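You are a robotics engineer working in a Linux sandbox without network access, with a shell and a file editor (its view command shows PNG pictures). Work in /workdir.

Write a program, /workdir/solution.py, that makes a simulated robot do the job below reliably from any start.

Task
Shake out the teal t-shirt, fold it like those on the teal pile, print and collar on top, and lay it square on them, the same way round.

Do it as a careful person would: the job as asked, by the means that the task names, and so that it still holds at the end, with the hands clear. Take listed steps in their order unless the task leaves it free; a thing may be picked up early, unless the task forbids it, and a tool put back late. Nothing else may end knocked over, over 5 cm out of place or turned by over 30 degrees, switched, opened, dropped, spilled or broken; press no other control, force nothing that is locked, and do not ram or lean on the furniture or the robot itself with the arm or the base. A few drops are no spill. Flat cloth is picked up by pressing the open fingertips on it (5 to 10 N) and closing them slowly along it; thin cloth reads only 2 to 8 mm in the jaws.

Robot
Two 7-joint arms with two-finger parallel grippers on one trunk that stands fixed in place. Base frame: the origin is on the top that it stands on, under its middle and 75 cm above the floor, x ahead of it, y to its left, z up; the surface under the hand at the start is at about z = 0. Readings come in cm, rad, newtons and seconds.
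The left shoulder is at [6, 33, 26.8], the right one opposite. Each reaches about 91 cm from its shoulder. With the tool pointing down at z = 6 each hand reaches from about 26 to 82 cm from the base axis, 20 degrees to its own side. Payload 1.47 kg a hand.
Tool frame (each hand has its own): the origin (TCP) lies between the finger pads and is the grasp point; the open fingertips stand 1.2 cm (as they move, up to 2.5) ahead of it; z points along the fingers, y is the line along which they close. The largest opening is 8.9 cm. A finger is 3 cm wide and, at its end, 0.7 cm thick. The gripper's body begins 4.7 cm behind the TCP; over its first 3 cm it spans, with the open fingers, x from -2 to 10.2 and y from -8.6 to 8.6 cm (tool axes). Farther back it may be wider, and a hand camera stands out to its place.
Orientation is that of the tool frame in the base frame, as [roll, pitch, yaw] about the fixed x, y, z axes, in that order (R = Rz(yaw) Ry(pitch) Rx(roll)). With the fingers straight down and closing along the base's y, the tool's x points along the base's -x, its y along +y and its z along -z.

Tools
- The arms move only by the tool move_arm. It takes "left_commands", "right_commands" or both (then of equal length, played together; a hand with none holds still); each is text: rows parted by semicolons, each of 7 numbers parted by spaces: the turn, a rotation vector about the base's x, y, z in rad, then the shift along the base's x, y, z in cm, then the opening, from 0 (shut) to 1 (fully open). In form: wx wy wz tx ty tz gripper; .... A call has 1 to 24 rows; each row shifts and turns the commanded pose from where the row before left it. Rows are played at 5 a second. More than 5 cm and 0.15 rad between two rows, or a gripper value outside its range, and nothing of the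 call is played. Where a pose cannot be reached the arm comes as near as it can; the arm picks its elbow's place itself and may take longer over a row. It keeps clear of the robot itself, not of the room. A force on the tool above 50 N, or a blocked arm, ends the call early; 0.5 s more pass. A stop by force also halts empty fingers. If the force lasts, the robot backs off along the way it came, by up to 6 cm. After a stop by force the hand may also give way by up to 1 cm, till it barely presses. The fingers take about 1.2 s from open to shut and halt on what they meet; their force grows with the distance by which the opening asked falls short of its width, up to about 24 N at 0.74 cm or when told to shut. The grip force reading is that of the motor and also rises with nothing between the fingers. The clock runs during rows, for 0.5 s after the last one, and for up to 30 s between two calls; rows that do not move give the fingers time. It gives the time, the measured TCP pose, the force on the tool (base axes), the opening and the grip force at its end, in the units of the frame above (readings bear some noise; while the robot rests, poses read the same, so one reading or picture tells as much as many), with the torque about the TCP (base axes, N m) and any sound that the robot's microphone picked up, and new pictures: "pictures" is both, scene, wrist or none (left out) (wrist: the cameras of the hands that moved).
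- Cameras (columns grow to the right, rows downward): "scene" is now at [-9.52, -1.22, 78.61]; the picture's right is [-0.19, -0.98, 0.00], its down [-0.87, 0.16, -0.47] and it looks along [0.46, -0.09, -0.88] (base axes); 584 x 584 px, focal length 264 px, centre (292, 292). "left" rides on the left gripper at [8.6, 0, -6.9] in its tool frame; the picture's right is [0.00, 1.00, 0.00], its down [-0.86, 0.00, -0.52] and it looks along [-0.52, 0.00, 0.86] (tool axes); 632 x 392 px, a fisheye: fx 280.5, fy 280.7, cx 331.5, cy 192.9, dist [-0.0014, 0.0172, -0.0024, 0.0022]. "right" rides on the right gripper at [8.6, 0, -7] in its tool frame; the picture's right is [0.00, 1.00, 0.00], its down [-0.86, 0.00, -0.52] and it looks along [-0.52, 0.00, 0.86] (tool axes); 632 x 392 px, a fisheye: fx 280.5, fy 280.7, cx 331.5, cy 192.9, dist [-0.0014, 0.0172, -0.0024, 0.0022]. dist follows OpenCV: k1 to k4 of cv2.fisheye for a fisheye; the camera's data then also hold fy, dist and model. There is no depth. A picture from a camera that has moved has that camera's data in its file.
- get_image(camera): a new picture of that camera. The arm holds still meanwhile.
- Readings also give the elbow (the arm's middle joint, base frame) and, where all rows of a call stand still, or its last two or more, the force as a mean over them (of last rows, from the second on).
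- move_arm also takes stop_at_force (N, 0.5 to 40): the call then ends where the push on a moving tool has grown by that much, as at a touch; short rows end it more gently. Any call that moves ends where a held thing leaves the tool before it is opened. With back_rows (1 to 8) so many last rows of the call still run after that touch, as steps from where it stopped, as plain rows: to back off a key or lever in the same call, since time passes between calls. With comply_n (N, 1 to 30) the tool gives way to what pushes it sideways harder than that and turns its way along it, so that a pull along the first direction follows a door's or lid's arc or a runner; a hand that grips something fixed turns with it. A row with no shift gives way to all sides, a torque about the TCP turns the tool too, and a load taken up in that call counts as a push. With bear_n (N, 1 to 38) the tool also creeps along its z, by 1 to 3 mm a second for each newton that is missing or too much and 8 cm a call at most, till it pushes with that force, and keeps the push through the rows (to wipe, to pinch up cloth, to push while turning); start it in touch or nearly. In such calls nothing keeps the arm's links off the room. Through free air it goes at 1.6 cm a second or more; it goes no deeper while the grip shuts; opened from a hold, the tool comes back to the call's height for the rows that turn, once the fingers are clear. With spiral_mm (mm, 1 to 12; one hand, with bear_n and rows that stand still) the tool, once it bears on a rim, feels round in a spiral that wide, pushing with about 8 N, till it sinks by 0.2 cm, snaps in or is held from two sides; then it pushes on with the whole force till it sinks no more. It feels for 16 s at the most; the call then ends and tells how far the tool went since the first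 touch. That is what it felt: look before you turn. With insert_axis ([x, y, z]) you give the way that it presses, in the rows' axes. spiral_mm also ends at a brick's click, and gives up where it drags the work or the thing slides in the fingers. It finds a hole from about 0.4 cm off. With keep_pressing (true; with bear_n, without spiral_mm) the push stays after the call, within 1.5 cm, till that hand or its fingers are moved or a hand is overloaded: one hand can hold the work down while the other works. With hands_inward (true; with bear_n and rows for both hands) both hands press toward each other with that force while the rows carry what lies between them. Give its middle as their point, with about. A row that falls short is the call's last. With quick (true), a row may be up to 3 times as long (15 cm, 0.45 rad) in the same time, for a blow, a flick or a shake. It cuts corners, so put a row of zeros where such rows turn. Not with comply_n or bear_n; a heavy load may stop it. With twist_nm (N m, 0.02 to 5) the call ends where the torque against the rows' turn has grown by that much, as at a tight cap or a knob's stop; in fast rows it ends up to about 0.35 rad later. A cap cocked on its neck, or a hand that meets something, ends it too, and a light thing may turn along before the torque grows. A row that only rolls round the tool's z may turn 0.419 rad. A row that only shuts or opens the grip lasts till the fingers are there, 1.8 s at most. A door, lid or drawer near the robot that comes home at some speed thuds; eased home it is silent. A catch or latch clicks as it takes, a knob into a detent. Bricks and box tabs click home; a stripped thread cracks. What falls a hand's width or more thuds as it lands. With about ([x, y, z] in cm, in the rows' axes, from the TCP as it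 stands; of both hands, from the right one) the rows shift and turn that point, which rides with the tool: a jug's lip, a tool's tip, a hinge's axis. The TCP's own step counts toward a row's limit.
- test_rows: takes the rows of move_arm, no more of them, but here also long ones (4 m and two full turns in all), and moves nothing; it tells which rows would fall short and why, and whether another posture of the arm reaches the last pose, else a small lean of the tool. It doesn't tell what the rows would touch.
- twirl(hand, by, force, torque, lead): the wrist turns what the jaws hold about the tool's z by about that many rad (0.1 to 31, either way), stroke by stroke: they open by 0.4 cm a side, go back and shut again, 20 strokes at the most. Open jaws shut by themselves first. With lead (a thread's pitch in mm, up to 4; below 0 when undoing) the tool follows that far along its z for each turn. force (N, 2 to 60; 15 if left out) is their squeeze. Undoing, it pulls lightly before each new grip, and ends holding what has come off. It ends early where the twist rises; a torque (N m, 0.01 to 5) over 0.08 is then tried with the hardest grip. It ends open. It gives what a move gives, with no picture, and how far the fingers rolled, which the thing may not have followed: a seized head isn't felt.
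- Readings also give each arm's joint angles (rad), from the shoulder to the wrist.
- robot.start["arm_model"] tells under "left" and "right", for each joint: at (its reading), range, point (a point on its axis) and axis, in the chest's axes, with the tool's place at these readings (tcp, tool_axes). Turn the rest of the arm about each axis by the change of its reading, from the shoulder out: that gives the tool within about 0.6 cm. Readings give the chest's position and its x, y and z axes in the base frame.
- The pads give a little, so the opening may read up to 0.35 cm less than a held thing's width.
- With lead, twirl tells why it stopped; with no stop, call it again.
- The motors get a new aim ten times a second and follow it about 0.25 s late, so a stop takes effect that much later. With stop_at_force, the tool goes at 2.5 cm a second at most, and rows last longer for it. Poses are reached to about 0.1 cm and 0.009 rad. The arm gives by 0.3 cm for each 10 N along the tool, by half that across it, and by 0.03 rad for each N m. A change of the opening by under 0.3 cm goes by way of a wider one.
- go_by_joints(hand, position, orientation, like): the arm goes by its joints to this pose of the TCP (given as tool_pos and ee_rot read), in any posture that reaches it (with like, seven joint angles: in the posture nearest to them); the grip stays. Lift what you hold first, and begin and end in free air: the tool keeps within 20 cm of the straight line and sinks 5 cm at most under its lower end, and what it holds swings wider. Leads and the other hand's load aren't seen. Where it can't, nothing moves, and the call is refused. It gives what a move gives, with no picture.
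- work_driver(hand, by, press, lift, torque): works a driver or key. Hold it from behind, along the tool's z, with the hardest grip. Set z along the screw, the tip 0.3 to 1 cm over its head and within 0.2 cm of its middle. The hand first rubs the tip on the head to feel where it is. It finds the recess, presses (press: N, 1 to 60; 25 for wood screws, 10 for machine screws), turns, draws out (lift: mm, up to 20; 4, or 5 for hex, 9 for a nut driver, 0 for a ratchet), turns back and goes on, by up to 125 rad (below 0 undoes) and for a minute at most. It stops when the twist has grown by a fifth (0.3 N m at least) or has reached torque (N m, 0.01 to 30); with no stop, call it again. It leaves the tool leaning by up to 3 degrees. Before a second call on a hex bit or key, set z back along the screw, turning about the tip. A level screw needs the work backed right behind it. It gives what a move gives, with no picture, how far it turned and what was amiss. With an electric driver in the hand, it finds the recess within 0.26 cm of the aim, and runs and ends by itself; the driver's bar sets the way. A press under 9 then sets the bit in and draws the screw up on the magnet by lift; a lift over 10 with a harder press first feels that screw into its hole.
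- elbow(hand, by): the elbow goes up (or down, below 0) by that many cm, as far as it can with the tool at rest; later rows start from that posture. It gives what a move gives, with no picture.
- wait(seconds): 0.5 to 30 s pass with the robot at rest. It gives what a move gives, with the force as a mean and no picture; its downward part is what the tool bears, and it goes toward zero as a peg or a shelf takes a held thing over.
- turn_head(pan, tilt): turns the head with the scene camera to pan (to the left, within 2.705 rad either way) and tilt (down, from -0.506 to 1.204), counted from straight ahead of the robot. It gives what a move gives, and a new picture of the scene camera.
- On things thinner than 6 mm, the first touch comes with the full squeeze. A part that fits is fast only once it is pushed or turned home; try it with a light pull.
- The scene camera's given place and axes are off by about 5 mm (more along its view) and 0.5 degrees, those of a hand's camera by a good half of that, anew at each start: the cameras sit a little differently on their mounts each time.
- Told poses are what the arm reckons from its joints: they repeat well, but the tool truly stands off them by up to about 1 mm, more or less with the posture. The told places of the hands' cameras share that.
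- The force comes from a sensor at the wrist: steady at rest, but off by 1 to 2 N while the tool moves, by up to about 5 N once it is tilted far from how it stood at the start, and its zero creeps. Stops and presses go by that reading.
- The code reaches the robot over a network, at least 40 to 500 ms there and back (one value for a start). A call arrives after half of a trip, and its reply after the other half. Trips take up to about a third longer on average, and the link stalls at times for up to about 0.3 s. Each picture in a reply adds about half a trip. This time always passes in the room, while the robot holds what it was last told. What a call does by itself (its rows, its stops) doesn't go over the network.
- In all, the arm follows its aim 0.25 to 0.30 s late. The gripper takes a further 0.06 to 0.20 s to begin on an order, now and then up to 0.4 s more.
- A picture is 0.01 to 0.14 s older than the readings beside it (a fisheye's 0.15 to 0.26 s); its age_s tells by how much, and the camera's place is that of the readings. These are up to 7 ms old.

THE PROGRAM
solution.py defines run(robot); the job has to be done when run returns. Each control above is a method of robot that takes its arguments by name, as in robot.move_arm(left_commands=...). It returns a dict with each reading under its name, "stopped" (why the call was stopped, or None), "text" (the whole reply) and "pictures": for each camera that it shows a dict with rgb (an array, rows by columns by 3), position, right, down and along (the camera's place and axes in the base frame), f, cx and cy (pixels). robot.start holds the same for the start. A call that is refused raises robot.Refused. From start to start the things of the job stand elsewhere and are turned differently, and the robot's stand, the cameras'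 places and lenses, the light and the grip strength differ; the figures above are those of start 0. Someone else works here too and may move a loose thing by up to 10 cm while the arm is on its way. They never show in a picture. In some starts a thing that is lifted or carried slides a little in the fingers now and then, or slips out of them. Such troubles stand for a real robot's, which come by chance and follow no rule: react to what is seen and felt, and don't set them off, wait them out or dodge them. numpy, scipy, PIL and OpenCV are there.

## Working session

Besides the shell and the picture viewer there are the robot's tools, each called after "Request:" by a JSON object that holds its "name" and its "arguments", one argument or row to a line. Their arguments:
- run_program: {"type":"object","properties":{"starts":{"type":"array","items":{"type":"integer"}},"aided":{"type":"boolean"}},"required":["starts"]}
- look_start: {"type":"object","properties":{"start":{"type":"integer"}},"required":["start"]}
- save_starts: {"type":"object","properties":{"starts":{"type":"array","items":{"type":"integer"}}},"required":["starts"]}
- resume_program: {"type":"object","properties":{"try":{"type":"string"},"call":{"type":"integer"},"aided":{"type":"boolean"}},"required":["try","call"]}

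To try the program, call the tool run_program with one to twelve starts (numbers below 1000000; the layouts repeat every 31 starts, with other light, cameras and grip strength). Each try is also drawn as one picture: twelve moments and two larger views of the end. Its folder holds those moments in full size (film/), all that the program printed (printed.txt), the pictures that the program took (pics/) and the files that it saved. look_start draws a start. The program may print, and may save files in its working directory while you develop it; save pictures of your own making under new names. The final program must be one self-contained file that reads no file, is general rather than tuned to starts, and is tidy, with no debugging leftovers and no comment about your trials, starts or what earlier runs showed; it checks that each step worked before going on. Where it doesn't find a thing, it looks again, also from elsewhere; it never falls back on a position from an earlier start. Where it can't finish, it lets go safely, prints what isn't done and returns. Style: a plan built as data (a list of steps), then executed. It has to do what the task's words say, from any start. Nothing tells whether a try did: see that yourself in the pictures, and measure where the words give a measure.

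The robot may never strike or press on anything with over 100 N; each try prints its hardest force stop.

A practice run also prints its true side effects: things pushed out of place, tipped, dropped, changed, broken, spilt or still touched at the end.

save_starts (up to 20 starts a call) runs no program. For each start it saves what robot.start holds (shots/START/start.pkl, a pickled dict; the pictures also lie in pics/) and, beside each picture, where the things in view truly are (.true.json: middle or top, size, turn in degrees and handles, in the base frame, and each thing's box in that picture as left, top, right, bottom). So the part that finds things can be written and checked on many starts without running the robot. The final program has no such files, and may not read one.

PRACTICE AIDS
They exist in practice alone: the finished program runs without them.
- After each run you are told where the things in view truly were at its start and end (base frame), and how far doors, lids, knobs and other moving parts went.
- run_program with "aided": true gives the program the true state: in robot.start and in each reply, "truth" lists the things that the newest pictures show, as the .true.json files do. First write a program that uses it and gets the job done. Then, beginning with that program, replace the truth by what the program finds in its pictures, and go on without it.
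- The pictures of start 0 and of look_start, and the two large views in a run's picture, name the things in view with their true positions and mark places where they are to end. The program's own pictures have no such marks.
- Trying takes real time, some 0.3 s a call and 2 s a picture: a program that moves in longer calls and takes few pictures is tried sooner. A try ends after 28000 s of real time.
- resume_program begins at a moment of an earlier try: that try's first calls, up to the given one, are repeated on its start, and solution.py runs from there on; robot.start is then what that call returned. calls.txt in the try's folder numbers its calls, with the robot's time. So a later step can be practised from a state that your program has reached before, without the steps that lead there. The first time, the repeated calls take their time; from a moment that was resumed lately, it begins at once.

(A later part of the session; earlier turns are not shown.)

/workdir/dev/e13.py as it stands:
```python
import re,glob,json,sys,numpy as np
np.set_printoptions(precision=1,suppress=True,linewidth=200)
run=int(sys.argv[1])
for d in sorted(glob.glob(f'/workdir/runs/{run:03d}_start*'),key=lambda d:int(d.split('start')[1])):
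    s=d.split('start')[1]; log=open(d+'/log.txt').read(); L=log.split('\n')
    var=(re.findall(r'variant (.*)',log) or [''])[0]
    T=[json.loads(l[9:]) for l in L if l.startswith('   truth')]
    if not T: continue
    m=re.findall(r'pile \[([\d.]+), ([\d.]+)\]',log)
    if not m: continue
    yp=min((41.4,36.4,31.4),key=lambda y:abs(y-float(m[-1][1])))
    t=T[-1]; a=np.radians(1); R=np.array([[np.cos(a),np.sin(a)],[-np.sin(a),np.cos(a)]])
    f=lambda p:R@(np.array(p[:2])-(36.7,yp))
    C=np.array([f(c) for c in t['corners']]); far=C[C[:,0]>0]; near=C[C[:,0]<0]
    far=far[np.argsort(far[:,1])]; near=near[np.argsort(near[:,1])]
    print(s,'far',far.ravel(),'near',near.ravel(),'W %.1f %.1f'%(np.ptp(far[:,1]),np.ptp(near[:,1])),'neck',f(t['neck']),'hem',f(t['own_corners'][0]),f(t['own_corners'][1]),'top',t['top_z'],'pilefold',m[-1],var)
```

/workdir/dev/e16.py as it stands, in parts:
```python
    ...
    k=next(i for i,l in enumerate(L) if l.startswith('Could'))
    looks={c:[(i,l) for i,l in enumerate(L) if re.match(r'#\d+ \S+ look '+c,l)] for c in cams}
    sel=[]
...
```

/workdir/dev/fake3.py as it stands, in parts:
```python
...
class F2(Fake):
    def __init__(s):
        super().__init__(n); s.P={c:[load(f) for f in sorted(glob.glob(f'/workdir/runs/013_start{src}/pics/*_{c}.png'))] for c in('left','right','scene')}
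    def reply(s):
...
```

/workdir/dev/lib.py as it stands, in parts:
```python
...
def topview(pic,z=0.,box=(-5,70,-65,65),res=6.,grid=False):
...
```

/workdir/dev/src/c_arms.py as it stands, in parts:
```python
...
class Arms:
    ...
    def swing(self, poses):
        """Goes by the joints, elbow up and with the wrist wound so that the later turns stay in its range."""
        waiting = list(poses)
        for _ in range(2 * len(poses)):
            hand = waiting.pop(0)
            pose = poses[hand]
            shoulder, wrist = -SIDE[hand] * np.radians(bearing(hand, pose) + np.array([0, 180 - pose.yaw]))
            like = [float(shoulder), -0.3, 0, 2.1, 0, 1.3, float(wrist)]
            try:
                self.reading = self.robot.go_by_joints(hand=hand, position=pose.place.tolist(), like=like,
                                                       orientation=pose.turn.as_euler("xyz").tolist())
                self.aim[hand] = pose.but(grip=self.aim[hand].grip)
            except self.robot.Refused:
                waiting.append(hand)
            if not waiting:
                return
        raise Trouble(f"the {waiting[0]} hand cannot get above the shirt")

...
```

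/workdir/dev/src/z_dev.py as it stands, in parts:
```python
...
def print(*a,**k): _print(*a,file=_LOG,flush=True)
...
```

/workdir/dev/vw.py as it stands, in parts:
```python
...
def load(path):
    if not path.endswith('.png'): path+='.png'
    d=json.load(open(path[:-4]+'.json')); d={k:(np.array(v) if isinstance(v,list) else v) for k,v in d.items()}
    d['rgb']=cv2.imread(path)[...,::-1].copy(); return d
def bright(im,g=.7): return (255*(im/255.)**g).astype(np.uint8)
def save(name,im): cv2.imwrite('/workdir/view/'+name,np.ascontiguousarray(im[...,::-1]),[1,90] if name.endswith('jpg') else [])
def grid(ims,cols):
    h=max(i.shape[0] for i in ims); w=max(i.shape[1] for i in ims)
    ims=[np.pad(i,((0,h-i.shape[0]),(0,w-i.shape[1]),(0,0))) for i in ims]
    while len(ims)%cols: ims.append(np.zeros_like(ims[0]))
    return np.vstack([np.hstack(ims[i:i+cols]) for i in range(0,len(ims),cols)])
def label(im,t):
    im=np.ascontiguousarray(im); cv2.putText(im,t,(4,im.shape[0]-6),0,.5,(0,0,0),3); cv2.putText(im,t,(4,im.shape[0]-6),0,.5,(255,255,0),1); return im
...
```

Request:
{"name": "run_program", "arguments": {
  "starts": [105,106,107,108,111,114,113,115,116,117,118,119],
  "aided": true
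}}

```text
start 105: the program ran to its end; ended at 109 s after 71 calls; force stops 0; side effects: studio tee on the floor; picture: runs/023_start105/film.png
truly, at the start (base frame, cm): teal t-shirt middle [27.6, -1.9, 2.1], its own corners (two of the hem, then the upper outer ends) [[20.0, 1.2, 0.2], [31.2, 21.4, 0.2], [48.7, -13.8, 1.8], [11.4, 6.2, 0.3]], the middle of its top edge [25.0, -23.4, 0.2], 40% lying open; folded teal t-shirt middle [36.7, 41.4, 2.9], turned 91.0 degrees; folded teal t-shirt middle [34.9, 40.9, 0.9], turned 89.0 degrees
truly, at the end (base frame, cm): teal t-shirt middle [71.6, -32.8, -72.1], its own corners (two of the hem, then the upper outer ends) [[58.7, -40.7, -74.8], [61.9, -29.2, -74.9], [83.3, -32.9, -74.9], [62.8, -45.8, -72.1]], the middle of its top edge [81.2, -30.8, -72.0], 20% lying open; folded teal t-shirt middle [36.7, 41.4, 2.9], turned 91.0 degrees; folded teal t-shirt middle [34.9, 40.9, 0.9], turned 89.0 degrees; circuit card middle [26.9, -51.5, 4.0], turned 90.0 degrees

start 106: the program ran to its end; ended at 179 s after 70 calls; force stops 0; side effects: studio tee is still touched; picture: runs/023_start106/film.png
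truly, at the start (base frame, cm): teal t-shirt middle [34.0, -0.6, 2.1], its own corners (two of the hem, then the upper outer ends) [[26.4, 2.7, 0.2], [38.3, 22.5, 0.2], [54.7, -13.2, 1.8], [18.0, 8.0, 0.3]], the middle of its top edge [30.7, -22.0, 0.2], 40% lying open; folded teal t-shirt middle [36.7, 41.4, 2.9], turned 91.0 degrees; folded teal t-shirt middle [34.9, 40.9, 0.9], turned 89.0 degrees
truly, at the end (base frame, cm): teal t-shirt middle [43.6, 4.1, 10.6], its own corners (two of the hem, then the upper outer ends) [[46.3, 15.5, 11.4], [44.6, 12.6, 37.0], [54.0, 1.5, 0.3], [43.2, -5.5, 0.5]], the middle of its top edge [40.1, -4.3, 0.2], 13% lying open; circuit card middle [26.9, -51.5, 4.0], turned 90.0 degrees; rubber damper middle [24.0, -60.0, 0.5], turned 90.0 degrees; microphone capsule middle [19.8, -51.5, 3.4], turned 90.0 degrees; pop screen middle [9.5, -51.5, 10.3], turned 90.0 degrees; parts rack middle [17.0, -51.5, 2.2], turned 90.0 degrees

start 107: the program ran to its end; ended at 181 s after 72 calls; force stops 0; side effects: studio tee is still touched; picture: runs/023_start107/film.png
truly, at the start (base frame, cm): teal t-shirt middle [29.4, -1.7, 2.1], its own corners (two of the hem, then the upper outer ends) [[21.9, 1.7, 0.2], [33.9, 21.4, 0.2], [50.0, -14.5, 1.8], [13.5, 7.1, 0.3]], the middle of its top edge [25.9, -23.1, 0.2], 40% lying open; folded teal t-shirt middle [36.7, 41.4, 2.9], turned 91.0 degrees; folded teal t-shirt middle [34.9, 40.9, 0.9], turned 89.0 degrees; circuit card middle [26.9, -51.5, 4.0], turned 90.0 degrees
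truly, at the end (base frame, cm): teal t-shirt middle [28.5, 1.1, 3.9], its own corners (two of the hem, then the upper outer ends) [[36.0, -4.3, 0.9], [23.4, -25.4, 0.2], [43.5, -21.5, 0.2], [26.9, 32.0, 19.3]], the middle of its top edge [40.0, 12.4, 0.2], 38% lying open; folded teal t-shirt middle [36.7, 41.4, 2.9], turned 91.0 degrees; folded teal t-shirt middle [34.9, 40.9, 0.9], turned 89.0 degrees

start 108: the program ran to its end; ended at 154 s after 89 calls; force stops 2, the hardest at 50 N; side effects: tee pile was pushed out of place; pressed on wally- with the arm or base; picture: runs/023_start108/film.png
truly, at the start (base frame, cm): teal t-shirt middle [28.6, -2.1, 2.1], its own corners (two of the hem, then the upper outer ends) [[20.9, 0.9, 0.2], [31.8, 21.2, 0.2], [49.9, -13.7, 1.8], [12.2, 5.7, 0.3]], the middle of its top edge [26.4, -23.7, 0.2], 40% lying open; folded teal t-shirt middle [36.7, 41.4, 2.9], turned 91.0 degrees; folded teal t-shirt middle [34.9, 40.9, 0.9], turned 89.0 degrees; circuit card middle [26.9, -51.5, 4.0], turned 90.0 degrees; microphone capsule middle [19.8, -51.5, 3.4], turned 90.0 degrees
truly, at the end (base frame, cm): teal t-shirt middle [38.0, -19.4, 0.3], its own corners (two of the hem, then the upper outer ends) [[21.4, -27.3, 3.9], [33.4, 9.3, 0.2], [61.5, -29.0, -11.7], [36.5, -28.5, 0.7]], the middle of its top edge [36.6, -41.7, 0.2], 51% lying open; circuit card middle [26.9, -51.5, 4.0], turned 90.0 degrees; parts rack middle [17.0, -51.5, 2.2], turned 90.0 degrees; pop screen middle [9.5, -51.5, 10.3], turned 90.0 degrees; rubber damper middle [24.0, -60.0, 0.5], turned 90.0 degrees

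start 111: the program ran to its end; ended at 175 s after 73 calls; force stops 0; side effects: studio tee is still touched; picture: runs/023_start111/film.png
truly, at the start (base frame, cm): teal t-shirt middle [28.8, -7.4, 2.1], its own corners (two of the hem, then the upper outer ends) [[21.5, -3.5, 0.2], [34.9, 15.4, 0.2], [48.5, -21.5, 1.8], [13.5, 2.4, 0.3]], the middle of its top edge [23.9, -28.5, 0.2], 40% lying open; folded teal t-shirt middle [36.7, 36.4, 2.9], turned 91.0 degrees; folded teal t-shirt middle [34.9, 35.9, 0.9], turned 89.0 degrees; circuit card middle [26.9, -56.5, 4.0], turned 90.0 degrees
truly, at the end (base frame, cm): teal t-shirt middle [43.2, 6.8, 27.2], its own corners (two of the hem, then the upper outer ends) [[48.0, 5.5, 16.4], [41.8, 7.4, 0.1], [41.9, 4.7, 1.0], [47.6, 1.6, 53.9]], the middle of its top edge [48.8, 0.6, 27.4], 9% lying open; folded teal t-shirt middle [36.7, 36.4, 2.9], turned 91.0 degrees; folded teal t-shirt middle [34.9, 35.9, 0.9], turned 89.0 degrees

start 114: the program ran to its end; ended at 176 s after 89 calls; force stops 0; side effects: studio tee is still touched; picture: runs/023_start114/film.png
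truly, at the start (base frame, cm): teal t-shirt middle [27.7, -8.9, 2.1], its own corners (two of the hem, then the upper outer ends) [[19.8, -6.4, 0.2], [29.3, 14.6, 0.2], [49.8, -18.9, 1.8], [10.8, -2.2, 0.3]], the middle of its top edge [27.0, -30.5, 0.2], 40% lying open; folded teal t-shirt middle [36.7, 36.4, 2.9], turned 91.0 degrees; folded teal t-shirt middle [34.9, 35.9, 0.9], turned 89.0 degrees
truly, at the end (base frame, cm): teal t-shirt middle [45.0, -23.0, 17.0], its own corners (two of the hem, then the upper outer ends) [[44.8, -23.5, 1.8], [48.7, -12.6, 0.2], [51.7, -29.2, 10.9], [43.1, -19.0, 0.1]], the middle of its top edge [37.0, -26.6, 19.3], 12% lying open; folded teal t-shirt middle [36.7, 36.4, 2.9], turned 91.0 degrees; folded teal t-shirt middle [34.9, 35.9, 0.9], turned 89.0 degrees

start 113: the program ran to its end; ended at 127 s after 55 calls; force stops 0; side effects: none; picture: runs/023_start113/film.png
truly, at the start (base frame, cm): teal t-shirt middle [31.3, -1.1, 2.1], its own corners (two of the hem, then the upper outer ends) [[23.8, 2.4, 0.2], [36.0, 22.0, 0.2], [51.8, -14.0, 1.8], [15.4, 7.7, 0.3]], the middle of its top edge [27.7, -22.5, 0.2], 40% lying open; folded teal t-shirt middle [36.6, 41.4, 2.9], turned 91.0 degrees; folded teal t-shirt middle [34.9, 40.9, 0.9], turned 89.0 degrees
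truly, at the end (base frame, cm): teal t-shirt middle [37.6, 41.5, 5.3], its own corners (two of the hem, then the upper outer ends) [[23.0, 36.1, 4.9], [22.1, 45.6, 4.8], [29.8, 39.4, 4.4], [28.6, 45.8, 5.9]], the middle of its top edge [20.1, 41.5, 4.1], 27% lying open; folded teal t-shirt middle [36.7, 41.4, 2.9], turned 91.0 degrees; folded teal t-shirt middle [34.9, 40.9, 0.9], turned 89.0 degrees

start 115: the program ran to its end; ended at 131 s after 55 calls; force stops 0; side effects: none; picture: runs/023_start115/film.png
truly, at the start (base frame, cm): teal t-shirt middle [28.7, -3.6, 2.1], its own corners (two of the hem, then the upper outer ends) [[21.5, 0.4, 0.2], [34.9, 19.1, 0.2], [48.3, -17.8, 1.8], [13.5, 6.3, 0.3]], the middle of its top edge [23.7, -24.6, 0.2], 40% lying open; folded teal t-shirt middle [36.7, 41.4, 2.9], turned 91.0 degrees; folded teal t-shirt middle [34.9, 40.9, 0.9], turned 89.0 degrees
truly, at the end (base frame, cm): teal t-shirt middle [37.6, 41.2, 5.3], its own corners (two of the hem, then the upper outer ends) [[25.3, 35.2, 4.4], [24.0, 44.6, 4.8], [28.8, 42.8, 5.2], [27.1, 45.8, 6.3]], the middle of its top edge [19.6, 39.0, 4.1], 27% lying open; folded teal t-shirt middle [36.7, 41.4, 2.9], turned 91.0 degrees; folded teal t-shirt middle [34.9, 40.9, 0.9], turned 89.0 degrees

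start 116: the program ran to its end; ended at 121 s after 55 calls; force stops 0; side effects: none; picture: runs/023_start116/film.png
truly, at the start (base frame, cm): teal t-shirt middle [27.9, -1.5, 2.1], its own corners (two of the hem, then the upper outer ends) [[20.3, 1.6, 0.2], [31.4, 21.8, 0.2], [49.1, -13.3, 1.8], [11.6, 6.5, 0.3]], the middle of its top edge [25.4, -23.0, 0.2], 40% lying open; folded teal t-shirt middle [36.7, 41.4, 2.9], turned 91.0 degrees; folded teal t-shirt middle [34.9, 40.9, 0.9], turned 89.0 degrees; circuit card middle [26.9, -51.5, 4.0], turned 90.0 degrees
truly, at the end (base frame, cm): teal t-shirt middle [37.3, 41.1, 5.3], its own corners (two of the hem, then the upper outer ends) [[23.1, 33.2, 4.6], [22.8, 47.0, 5.8], [28.0, 40.0, 4.4], [30.1, 47.4, 6.4]], the middle of its top edge [19.7, 39.5, 4.3], 28% lying open; folded teal t-shirt middle [36.7, 41.4, 2.9], turned 91.0 degrees; folded teal t-shirt middle [34.9, 40.9, 0.9], turned 89.0 degrees

start 117: the program ran to its end; ended at 122 s after 54 calls; force stops 0; side effects: none; picture: runs/023_start117/film.png
truly, at the start (base frame, cm): teal t-shirt middle [31.0, -4.4, 2.1], its own corners (two of the hem, then the upper outer ends) [[23.1, -2.1, 0.2], [32.1, 19.1, 0.2], [53.2, -14.0, 1.8], [14.0, 1.9, 0.3]], the middle of its top edge [30.7, -26.1, 0.2], 40% lying open; folded teal t-shirt middle [36.7, 41.4, 2.9], turned 91.0 degrees; folded teal t-shirt middle [34.9, 40.9, 0.9], turned 89.0 degrees
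truly, at the end (base frame, cm): teal t-shirt middle [37.3, 41.7, 5.4], its own corners (two of the hem, then the upper outer ends) [[25.6, 35.7, 4.6], [24.2, 47.1, 4.2], [28.6, 40.3, 4.7], [27.4, 47.5, 6.6]], the middle of its top edge [19.3, 41.8, 4.1], 27% lying open; folded teal t-shirt middle [36.7, 41.4, 2.9], turned 91.0 degrees; folded teal t-shirt middle [34.9, 40.9, 0.9], turned 89.0 degrees

start 118: the program ran to its end; ended at 113 s after 55 calls; force stops 0; side effects: none; picture: runs/023_start118/film.png
truly, at the start (base frame, cm): teal t-shirt middle [32.2, -2.2, 2.1], its own corners (two of the hem, then the upper outer ends) [[24.6, 1.1, 0.2], [36.4, 20.9, 0.2], [52.9, -14.7, 1.8], [16.1, 6.3, 0.3]], the middle of its top edge [29.0, -23.7, 0.2], 40% lying open; folded teal t-shirt middle [36.7, 41.4, 2.9], turned 91.0 degrees; folded teal t-shirt middle [34.9, 40.9, 0.9], turned 89.0 degrees
truly, at the end (base frame, cm): teal t-shirt middle [37.4, 41.7, 5.2], its own corners (two of the hem, then the upper outer ends) [[22.5, 34.8, 5.0], [22.5, 47.0, 4.8], [27.4, 38.9, 5.4], [29.8, 48.8, 6.1]], the middle of its top edge [20.4, 40.9, 4.1], 27% lying open; folded teal t-shirt middle [36.7, 41.4, 2.9], turned 91.0 degrees; folded teal t-shirt middle [34.9, 40.9, 0.9], turned 89.0 degrees

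start 119: the program ran to its end; ended at 113 s after 55 calls; force stops 0; side effects: none; picture: runs/023_start119/film.png
truly, at the start (base frame, cm): teal t-shirt middle [27.8, -2.5, 2.1], its own corners (two of the hem, then the upper outer ends) [[20.3, 0.9, 0.2], [32.4, 20.6, 0.2], [48.4, -15.3, 1.8], [11.9, 6.3, 0.3]], the middle of its top edge [24.3, -23.9, 0.2], 40% lying open; folded teal t-shirt middle [36.7, 41.4, 2.9], turned 91.0 degrees; folded teal t-shirt middle [34.9, 40.9, 0.9], turned 89.0 degrees; circuit card middle [26.9, -51.5, 4.0], turned 90.0 degrees
truly, at the end (base frame, cm): teal t-shirt middle [37.3, 40.8, 5.4], its own corners (two of the hem, then the upper outer ends) [[21.7, 34.5, 5.0], [23.7, 46.3, 4.5], [28.6, 42.4, 5.6], [28.1, 46.3, 7.0]], the middle of its top edge [19.6, 39.7, 4.1], 28% lying open; folded teal t-shirt middle [36.7, 41.4, 2.9], turned 91.0 degrees; folded teal t-shirt middle [34.9, 40.9, 0.9], turned 89.0 degrees
```

```bash
cd /workdir/dev; for s in 105 106 107 108 111 114; do echo == $s; grep -E '^(Could|Not|REF|Trace|neck|enough)|STOP' ../runs/023_start$s/log.txt | cut -c1-260; done; cat > e17.py <<'P'
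"""digest of a recovery: where the named points are at each pinch"""
import re,sys,json,numpy as np
run=int(sys.argv[1])
for s in sys.argv[2:]:
    L=open(f'/workdir/runs/{run:03d}_start{s}/log.txt').read().split('\n'); print('==',s); on=False
    for i,l in enumerate(L):
        if l.startswith('Could'): on=True; print('  ',l[:150])
        if on and ' pinch:' in l:
            m=re.match(r'#(\d+) \[(.*?)/.*?\] (\S+) pinch: l\[(.*?)\] w(\S+) .*? r\[(.*?)\] w(\S+)',l)
            t=next((json.loads(x[9:]) for x in L[i+1:i+2] if x.startswith('   truth')),None)
            P={h:np.array(m[k].split(),float) for h,k in(('l',4),('r',6))}
            out=''
            if t:
                N=dict(zip(['hemA','hemB','slA','slB','neck'],np.array(t['own_corners']+[t['neck']])))
                for h in P:
                    k=min(N,key=lambda n:np.linalg.norm(N[n]-P[h]+(0,0,2.5))); out+=f' {h}:{k} {np.linalg.norm(N[k]-P[h]+(0,0,2.5)):.0f}'
                out+='  '+' '.join(f'{k}{np.round(v).astype(int).tolist()}'.replace(' ','') for k,v in N.items())
            print('  ',m[1],m[2],m[3],np.round(P['l']),m[5],np.round(P['r']),m[7],out)
P
python3 e17.py 23 105 106 107 108 111 114
```

```text
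== 105
neck [ 24.7 -25. ]
Could not spread it: induced.
#15 [32.9/680] take_by_diagonal : l[45.9 39.3 34. ] w8.88 F[ 0.2  0.3 -0.4] e[ 4 34 56] q7 -1.5 r[ 54.7 -33.9  48.5] w0.00 F[0.1 1.7 2.4] e[  5 -32  57] q7 1.5 STOP stopped in row 7 (right hand): the held thing left the tool; the commanded pose is now the meas
Could not take it by opposite corners: the cloth has slipped out of the right hand.
Could not take it by opposite corners: no teal t-shirt in view.
Could not take it by opposite corners: no teal t-shirt in view.
Could not take it by opposite corners: no teal t-shirt in view.
Could not take it by opposite corners: no teal t-shirt in view.
Not done: take it by opposite corners; lay it open; take it by a shoulder again; shake it out; spread it; take it by its far fold line; fold its sides under; take it across its middle; fold it in half; lay it on the pile; pat it flat; see that it lies square.
== 106
neck [ 30.1 -23.2]
Could not spread it: induced.
#34 [86.2/2334] lay_open : l[68.1 32.4 39.8] w0.00 F[ 6.3  1.3 -2.7] e[10 33 56] q7 -1.4 r[ 67.9 -38.8  39.8] w0.43 F[ 1.6  0.  -4.4] e[ 10 -33  56] q7 1.4 STOP stopped in row 4 (left hand): the held thing left the tool; the commanded pose is now the measured 
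Could not lay it open: the cloth has slipped out of the left hand.
Could not take it by a shoulder again: the collar does not show.
enough
== 107
neck [ 25.1 -24.8]
neck [ 36.1 -43.2]
Could not fold its sides under: induced.
neck [26.4 19.3]
Could not take it by a shoulder again: its collar lies to the left.
neck [26.8 19.1]
Could not take it by a shoulder again: its collar lies to the left.
enough
== 108
Could not take the shirt by a shoulder and a hem corner: induced.
neck [ 33.2 -29. ]
Could not take it by its far fold line: the print is not on top.
Could not take it by its far fold line: the print is not on top.
neck [26.9  8.1]
#63 [117.3/2515] take_by_side : l[39.5 57.3  5.7] w7.34 F[-0.2  0.6  0. ] e[14 37 55] q7 -1.4 r[34.6 -4.8  5.7] w4.01 F[-0.6 -2.  -1.3] e[ 14 -30  55] q7 2.7 STOP stopped in row 11 (left hand): the force on the tool passed its limit at 50 N (the readings are f
#64 [118.4/2521] take_by_side : l[39.5 57.2  5.8] w7.24 F[ 0.   0.1 -0.2] e[14 37 55] q7 -1.4 r[35.  -4.7  5.6] w4.01 F[ 0.3 -0.8 -0.7] e[ 15 -30  55] q7 2.7 STOP stopped in row 2 (left hand): the force on the tool passed its limit at 50 N (the readings are fr
Could not take the shirt by a shoulder and a hem corner: stopped in row 2 (left hand): the force on the tool passed its limit at 50 N (the readings are from after the stop); the commanded pose is now the measured one.
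neck [28.6  9.5]
#79 [135.1/2608] take_by_side pinch: l[49.8 57.   3.1] w3.26 F[-0.1  0.3  1.2] e[16 48 50] q7 -2.2 r[15.5 20.4  2.7] w0.51 F[ 0.1 -0.3  1.8] e[ 15 -15  49] q7 2.8 STOP stopped in row 4 (left hand): the held thing left the tool; the commanded pose is now the me
#80 [139.2/2687] shake_out : l[46.2 17.  13. ] w3.26 F[ 0.   0.4 -0.1] e[12 32 56] q7 -1.4 r[ 25.3 -24.5  12.2] w0.51 F[ 0.1 -0.1  0. ] e[-11 -41  50] q7 1.7 STOP stopped in row 13 (right hand): the arm was blocked; the commanded pose is now the measured one
Could not shake it out: stopped in row 13 (right hand): the arm was blocked; the commanded pose is now the measured one.
Could not take it by opposite corners: the left hand fell short of its aim.
Could not take it by opposite corners: the left hand fell short of its aim.
Could not take it by opposite corners: the left hand fell short of its aim.
Could not take it by opposite corners: the left hand fell short of its aim.
Could not take it by opposite corners: the left hand fell short of its aim.
#89 [153.5/2885] give_up : l[ 45.5 -18.9  32. ] w8.87 F[-0.4  0.5  0.2] e[22 12 40] q7 -0.5 r[ 25.8 -25.9  12.6] w4.05 F[ 0.  -0.1  0.2] e[-11 -40  50] q7 1.6 STOP stopped in row 1 (right hand): the arm was blocked (upper arm on something outside); the command
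Not done: take it by opposite corners; lay it open; take it by a shoulder again; shake it out; spread it; take it by its far fold line; fold its sides under; take it across its middle; fold it in half; lay it on the pile; pat it flat; see that it lies square.
== 111
neck [ 23.1 -30.2]
neck [ 35.6 -48.6]
Could not fold its sides under: induced.
Could not lay it open: the left hand fell short of its aim.
Could not take it by opposite corners: the left hand fell short of its aim.
neck [26.3 13.7]
Could not take it by a shoulder again: its collar lies to the left.
enough
== 114
neck [ 26.5 -32.2]
Could not spread it: induced.
neck [14.5 -6.8]
Could not take it by a shoulder again: its collar lies to the left.
Could not take it by opposite corners: no teal t-shirt in view.
Could not take it by opposite corners: no teal t-shirt in view.
Could not take it by opposite corners: no teal t-shirt in view.
enough
== 105
   Could not spread it: induced.
   Could not take it by opposite corners: the cloth has slipped out of the right hand.
   Could not take it by opposite corners: no teal t-shirt in view.
   Could not take it by opposite corners: no teal t-shirt in view.
   Could not take it by opposite corners: no teal t-shirt in view.
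   Could not take it by opposite corners: no teal t-shirt in view.
== 106
   Could not spread it: induced.
   20 52.2 take_by_diagonal [44. 13. 40.] 0.32 [ 47. -23.   3.] 0.79  l:hemB 4 r:neck 6  hemA[34,9,0] hemB[43,16,40] slA[53,3,1] slB[45,-6,0] neck[48,-17,0]
   32 79.8 take_by_diagonal [45. -2.  3.] 1.21 [ 44. -21.  40.] 0.65  l:hemB 3 r:neck 5  hemA[35,-9,0] hemB[46,-5,0] slA[44,-17,2] slB[48,-20,23] neck[46,-18,35]
   Could not lay it open: the cloth has slipped out of the left hand.
   44 111.1 take_by_diagonal [42.  2.  3.] 1.01 [ 44. -21.  40.] 0.40  l:hemB 1 r:neck 7  hemA[48,-2,1] hemB[42,1,0] slA[43,-5,6] slB[45,-25,13] neck[48,-16,34]
   52 135.1 take_by_diagonal [44. 13. 40.] 0.85 [41. -9.  3.] 0.85  l:hemB 1 r:neck 2  hemA[48,10,34] hemB[44,13,38] slA[49,9,0] slB[48,0,0] neck[41,-8,0]
   Could not take it by a shoulder again: the collar does not show.
== 107
   Could not fold its sides under: induced.
   30 62.5 take_by_diagonal [44. 13. 40.] 0.32 [ 46. -14.   3.] 1.09  l:hemA 11 r:slA 1  hemA[45,19,28] hemB[48,16,3] slA[46,-15,0] slB[52,-7,0] neck[38,-12,1]
   38 85.0 take_by_diagonal [46.  2.  3.] 0.61 [ 44. -21.  40.] 0.99  l:hemA 5 r:slA 1  hemA[46,7,2] hemB[45,-11,0] slA[44,-22,37] slB[39,-11,1] neck[43,-23,33]
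   47 112.2 take_by_shoulder [28. 29. 22.] 0.45 [38.  7.  3.] 0.45  l:hemA 6 r:hemB 6  hemA[28,34,22] hemB[43,9,0] slA[23,-34,1] slB[38,-4,0] neck[16,-29,0]
   Could not take it by a shoulder again: its collar lies to the left.
   55 132.1 take_by_diagonal [36.  2.  3.] 0.72 [ 44. -21.  40.] 0.40  l:slB 2 r:hemB 7  hemA[36,-14,2] hemB[48,-24,32] slA[49,-8,2] slB[36,5,0] neck[46,-1,1]
   63 152.9 take_by_diagonal [44. 13. 40.] 0.67 [52. -6.  3.] 0.72  l:slB 2 r:hemB 5  hemA[49,10,0] hemB[55,-2,0] slA[42,-3,0] slB[45,15,37] neck[38,12,6]
   72 181.1 take_by_shoulder [28. 30. 22.] 0.45 [38.  7.  3.] 0.45  l:slB 2 r:neck 5  hemA[36,-4,1] hemB[23,-25,0] slA[44,-22,0] slB[27,32,19] neck[40,12,0]
   Could not take it by a shoulder again: its collar lies to the left.
== 108
   Could not take the shirt by a shoulder and a hem corner: induced.
   9 17.6 take_by_diagonal [46. 41. 34.] 8.87 [ 48. -20.   3.] 0.68  l:hemB 39 r:slA 6  hemA[21,1,0] hemB[32,21,0] slA[50,-15,2] slB[12,6,0] neck[28,-23,0]
   17 36.0 take_by_diagonal [34.  4.  3.] 0.65 [ 44. -21.  40.] 0.65  l:hemA 5 r:slA 9  hemA[33,9,2] hemB[53,-8,0] slA[48,-24,30] slB[45,-11,0] neck[43,-25,20]
   25 55.9 take_by_diagonal [44. 13. 40.] 0.61 [ 44. -22.   3.] 0.75  l:hemA 5 r:slA 5  hemA[45,17,39] hemB[48,8,0] slA[41,-26,2] slB[55,0,1] neck[53,-12,0]
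   34 81.6 take_by_shoulder [28. 30. 22.] 0.51 [ 44. -14.   3.] 0.41  l:hemA 4 r:slB 17  hemA[29,34,20] hemB[38,5,0] slA[23,-38,2] slB[54,-1,0] neck[32,-27,0]
   Could not take it by its far fold line: the print is not on top.
   Could not take it by its far fold line: the print is not on top.
   Could not take the shirt by a shoulder and a hem corner: stopped in row 2 (left hand): the force on the tool passed its limit at 50 N (the readings ar
   79 135.1 take_by_side [50. 57.  3.] 3.26 [16. 20.  3.] 0.51  l:hemB 33 r:hemA 1  hemA[16,21,0] hemB[54,25,1] slA[62,-29,-12] slB[36,-29,1] neck[37,-42,0]
   Could not shake it out: stopped in row 13 (right hand): the arm was blocked; the commanded pose is now the measured one.
   Could not take it by opposite corners: the left hand fell short of its aim.
   Could not take it by opposite corners: the left hand fell short of its aim.
   Could not take it by opposite corners: the left hand fell short of its aim.
   Could not take it by opposite corners: the left hand fell short of its aim.
   Could not take it by opposite corners: the left hand fell short of its aim.
== 111
   Could not fold its sides under: induced.
   31 67.9 take_by_diagonal [47.  7.  3.] 0.88 [ 44. -21.  40.] 0.40  l:hemA 3 r:neck 10  hemA[48,9,0] hemB[37,5,0] slA[42,-14,0] slB[52,-22,14] neck[41,-25,28]
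   39 90.7 take_by_diagonal [44. 13. 40.] 0.80 [44. -8.  4.] 1.28  l:hemA 3 r:neck 2  hemA[45,16,37] hemB[46,10,11] slA[42,-3,0] slB[49,3,0] neck[44,-6,0]
   Could not lay it open: the left hand fell short of its aim.
   Could not take it by opposite corners: the left hand fell short of its aim.
   53 121.0 take_by_diagonal [40. -4.  3.] 0.92 [ 44. -21.  40.] 1.00  l:hemA 4 r:neck 3  hemA[40,1,1] hemB[46,-11,0] slA[43,-20,22] slB[50,-23,24] neck[45,-19,35]
   61 142.5 take_by_diagonal [44. 13. 40.] 0.84 [36. -8.  3.] 0.76  l:hemA 4 r:slA 7  hemA[44,17,38] hemB[51,14,4] slA[42,-4,0] slB[49,4,0] neck[43,-10,2]
   70 167.0 take_by_shoulder [28. 24. 22.] 0.76 [38.  2.  3.] 0.36  l:hemA 4 r:hemB 8  hemA[26,28,19] hemB[40,9,0] slA[20,-33,1] slB[47,1,0] neck[24,-27,0]
   Could not take it by a shoulder again: its collar lies to the left.
== 114
   Could not spread it: induced.
   20 46.0 take_by_diagonal [44. 13. 40.] 0.25 [ 40. -26.   3.] 0.72  l:hemB 4 r:neck 7  hemA[37,6,0] hemB[44,16,39] slA[49,-6,3] slB[43,-11,0] neck[44,-20,0]
   30 67.7 take_by_diagonal [42.  1.  3.] 0.88 [ 44. -21.  40.] 0.55  l:hemB 6 r:neck 6  hemA[50,-4,0] hemB[36,2,0] slA[48,-11,3] slB[48,-25,21] neck[48,-21,32]
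   39 93.0 take_by_shoulder [28. 25. 22.] 0.47 [21. 12.  3.] 0.72  l:hemB 10 r:slA 14  hemA[47,11,0] hemB[24,29,12] slA[35,7,0] slB[22,-22,0] neck[24,-5,3]
   Could not take it by a shoulder again: its collar lies to the left.
   Could not take it by opposite corners: no teal t-shirt in view.
   Could not take it by opposite corners: no teal t-shirt in view.
   Could not take it by opposite corners: no teal t-shirt in view.
```

```bash
cd /workdir/dev; python3 e15.py 23 2>&1| cut -c1-230; python3 e13.py 23; grep -h 'box' ../runs/023_start113/log.txt | tail -12
```

```text
113  | L [13.9 13.7 13.8 14.1 14.  13.8] R [14.1 14.  13.7 13.8 13.7 13.4] max 14.1 14.1 W 28.2 (pile 14.1 13.5) s -18.5 17.8 (-16.8 17.9) neck 0.4 strip [23.7 25.3 26.3] [-12.   11.7]
115 LEFT_I=28 | L [13.4 13.4 13.5 13.7 13.7 13.4] R [14.6 14.5 14.2 14.1 14.  14.6] max 13.7 14.6 W 28.3 (pile 13.6 14.1) s -18.7 18.1 (-16.5 18.1) neck -2.1 strip [22.8 24.3 25.1] [-10.7  12.1]
116 FAR_IN=3.7 NEAR_I=3.4 | L [13.6 13.5 13.5 13.9 13.8 13.6] R [14.6 14.5 14.2 14.1 14.1 14.3] max 14.0 14.6 W 28.5 (pile 13.9 14.1) s -19.8 17.9 (-17.0 18.0) neck -1.6 strip [23.6 25.9 24.9] [-12.2  11.4]
117 LEFT_I=28 FAR_IN=3.7 NEAR_I=3.4 | L [13.9 13.8 13.7 13.9 14.  13.9] R [14.2 14.2 13.9 13.8 13.9 13.9] max 14.0 14.2 W 28.3 (pile 14.2 13.4) s -18.6 17.9 (-16.6 18.1) neck 0.7 strip [22.4 24.9 25.2] [-11.4  11. ]
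118 TAUT=1.5 | L [13.9 13.8 13.8 14.4 14.3 13.6] R [13.9 13.8 13.7 13.8 13.5 13.3] max 14.5 13.9 W 28.4 (pile 13.9 13.5) s -17.3 18.1 (-16.6 18.0) neck -0.2 strip [23.7 24.5 24.7] [-12.2  11.5]
119 LEFT_I=28 TAUT=1.5 | L [13.8 13.8 14.  14.1 14.2 14.1] R [14.4 14.3 14.1 14.6 15.1 15.1] max 14.2 15.1 W 29.3 (pile 14.1 13.7) s -18.2 18.0 (-17.0 17.9) neck -1.4 strip [24.5 25.8 26.3] [-11.4  13.1]
setting an array element with a sequence. The requested array has an inhomogeneous shape after 1 dimensions. The detected shape was (6,) + inhomogeneous part.
113 far [ 16.6 -12.4  16.7  12.7] near [-15.3 -13.1 -16.9  11.4] W 25.1 24.5 neck [-16.6   0.4] hem [-13.8  -5.1] [-14.5   4.5] top 7.6 pilefold ('54.43', '42.0') 
115 far [ 16.5 -12.4  16.2  12.2] near [-15.9 -14.3 -17.2   9.7] W 24.6 24.0 neck [-17.1  -2.1] hem [-11.5  -6. ] [-12.6   3.4] top 7.8 pilefold ('54.57', '41.5') LEFT_I=28
116 far [ 16.3 -12.6  15.4  11.9] near [-15.7 -13.7 -16.4  10.4] W 24.5 24.1 neck [-17.   -1.6] hem [-13.7  -8. ] [-13.8   5.8] top 7.9 pilefold ('54.49', '41.43') FAR_IN=3.7 NEAR_I=3.4
117 far [ 16.7 -11.8  16.4  11.9] near [-15.4 -13.4 -20.    7.7] W 23.7 21.2 neck [-17.4   0.7] hem [-11.2  -5.5] [-12.4   5.9] top 7.9 pilefold ('54.54', '42.04') LEFT_I=28 FAR_IN=3.7 NEAR_I=3.4
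118 far [ 16.7 -12.   17.4  12.5] near [-15.4 -13.5 -16.1  13.1] W 24.5 26.6 neck [-16.3  -0.2] hem [-14.3  -6.4] [-14.1   5.8] top 8.0 pilefold ('54.48', '42.06') TAUT=1.5
119 far [ 16.7 -13.   16.1  12.3] near [-15.2 -14.6 -15.7  10.5] W 25.3 25.1 neck [-17.1  -1.4] hem [-15.1  -6.6] [-12.9   5.1] top 8.1 pilefold ('54.33', '41.67') LEFT_I=28 TAUT=1.5
   box t None [37.81, 3.98, 17.61]
   box f None [37.81, 3.98, 17.61]
   box f None [37.81, 3.98, 17.61]
   box t None [50.64, 27.64, 37.13]
   box f None [50.64, 27.64, 37.13]
   box f None [50.64, 27.64, 37.13]
   box t None [50.71, 55.9, 36.89]
   box f None [50.71, 55.9, 36.89]
   box f None [50.71, 55.9, 36.89]
   box t None [53.69, 41.52, 47.08]
   box f None [53.69, 41.52, 47.08]
   box f None [53.69, 41.52, 47.08]
```

View /workdir/view/v.jpg

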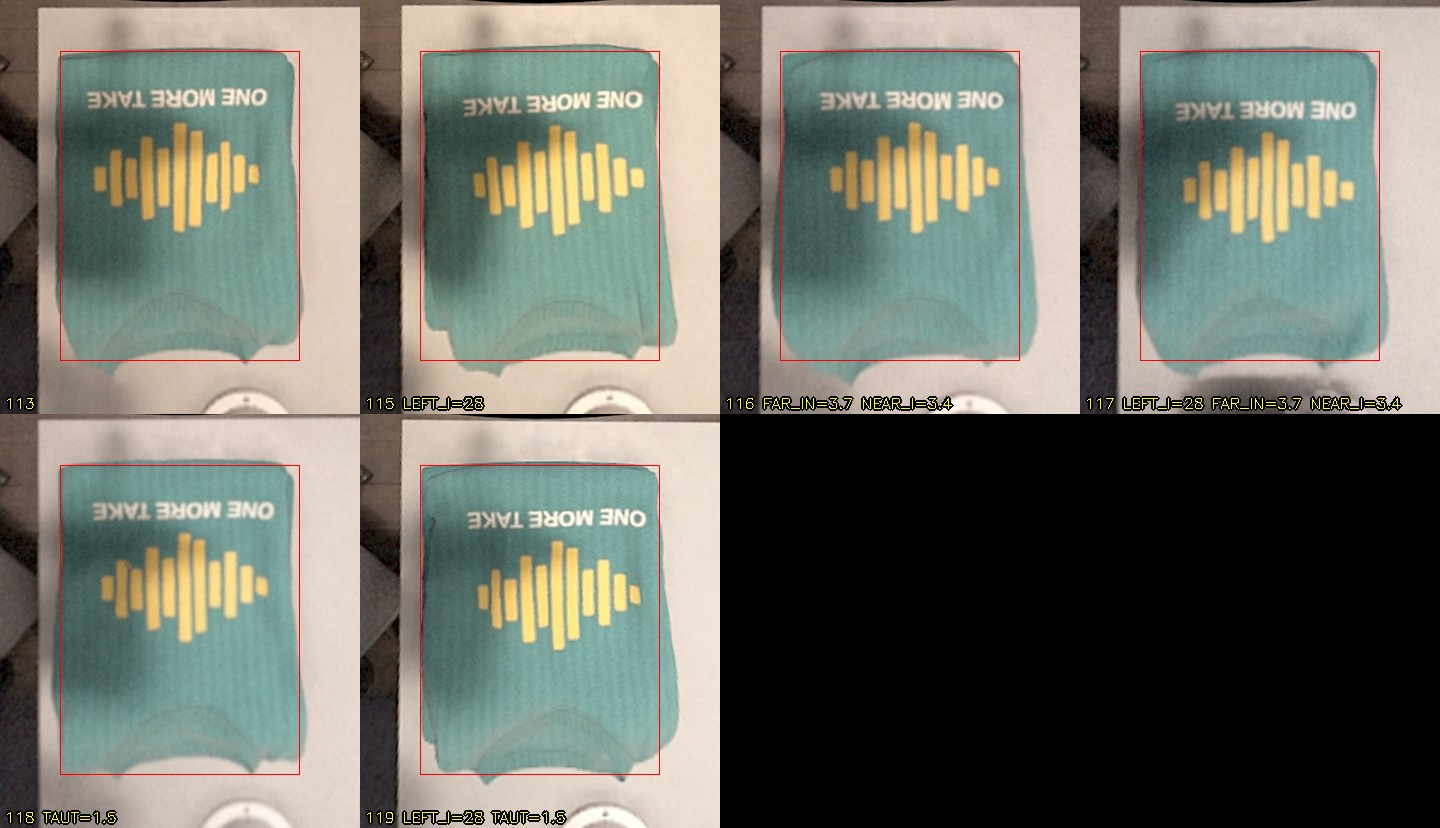

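```bash
cd /workdir/dev; cat > e18.py <<'P'
"""e18.py RUN tags starts: hand pictures taken in these steps after the first 'Could', as top views (first look of each series)"""
import re,sys
from vw import *
run=int(sys.argv[1]); tags=sys.argv[2].split(','); ims=[]
for s in sys.argv[3:]:
    d=f'/workdir/runs/{run:03d}_start{s}'
    L=[l for l in open(d+'/log.txt').read().split('\n') if not l.startswith('   ')]
    k=next(i for i,l in enumerate(L) if l.startswith('Could')); sel=[]
    for c in ('left','right'):
        looks=[(i,l) for i,l in enumerate(L) if re.match(r'#\d+ \S+ look '+c,l)]
        F=sorted(glob.glob(d+f'/pics/*_{c}.png'))[1:]
        if len(F)!=len(looks): print(s,c,len(F),len(looks)); continue
        sel+=[(i,l,f) for (i,l),f in zip(looks,F) if i>k and l.split()[1] in tags]
    last=(-9,'')
    for i,l,f in sorted(sel):
        p=load(f); skip=i-last[0]<=2 and last[1]==l.split()[-1]; last=(i,l.split()[-1])
        if skip or p['position'][2]<20: continue
        ims.append(label(bright(topview(p,.4,box=(5,70,-60,50),res=4.4),.6),s+' '+l.replace('look ','')))
print(len(ims)); save('v.jpg',grid(ims[:15],3))
P
python3 e18.py 23 take_by_shoulder,take_by_side,take_by_fold_line 106 107 108 111 114
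```

```text
12
```

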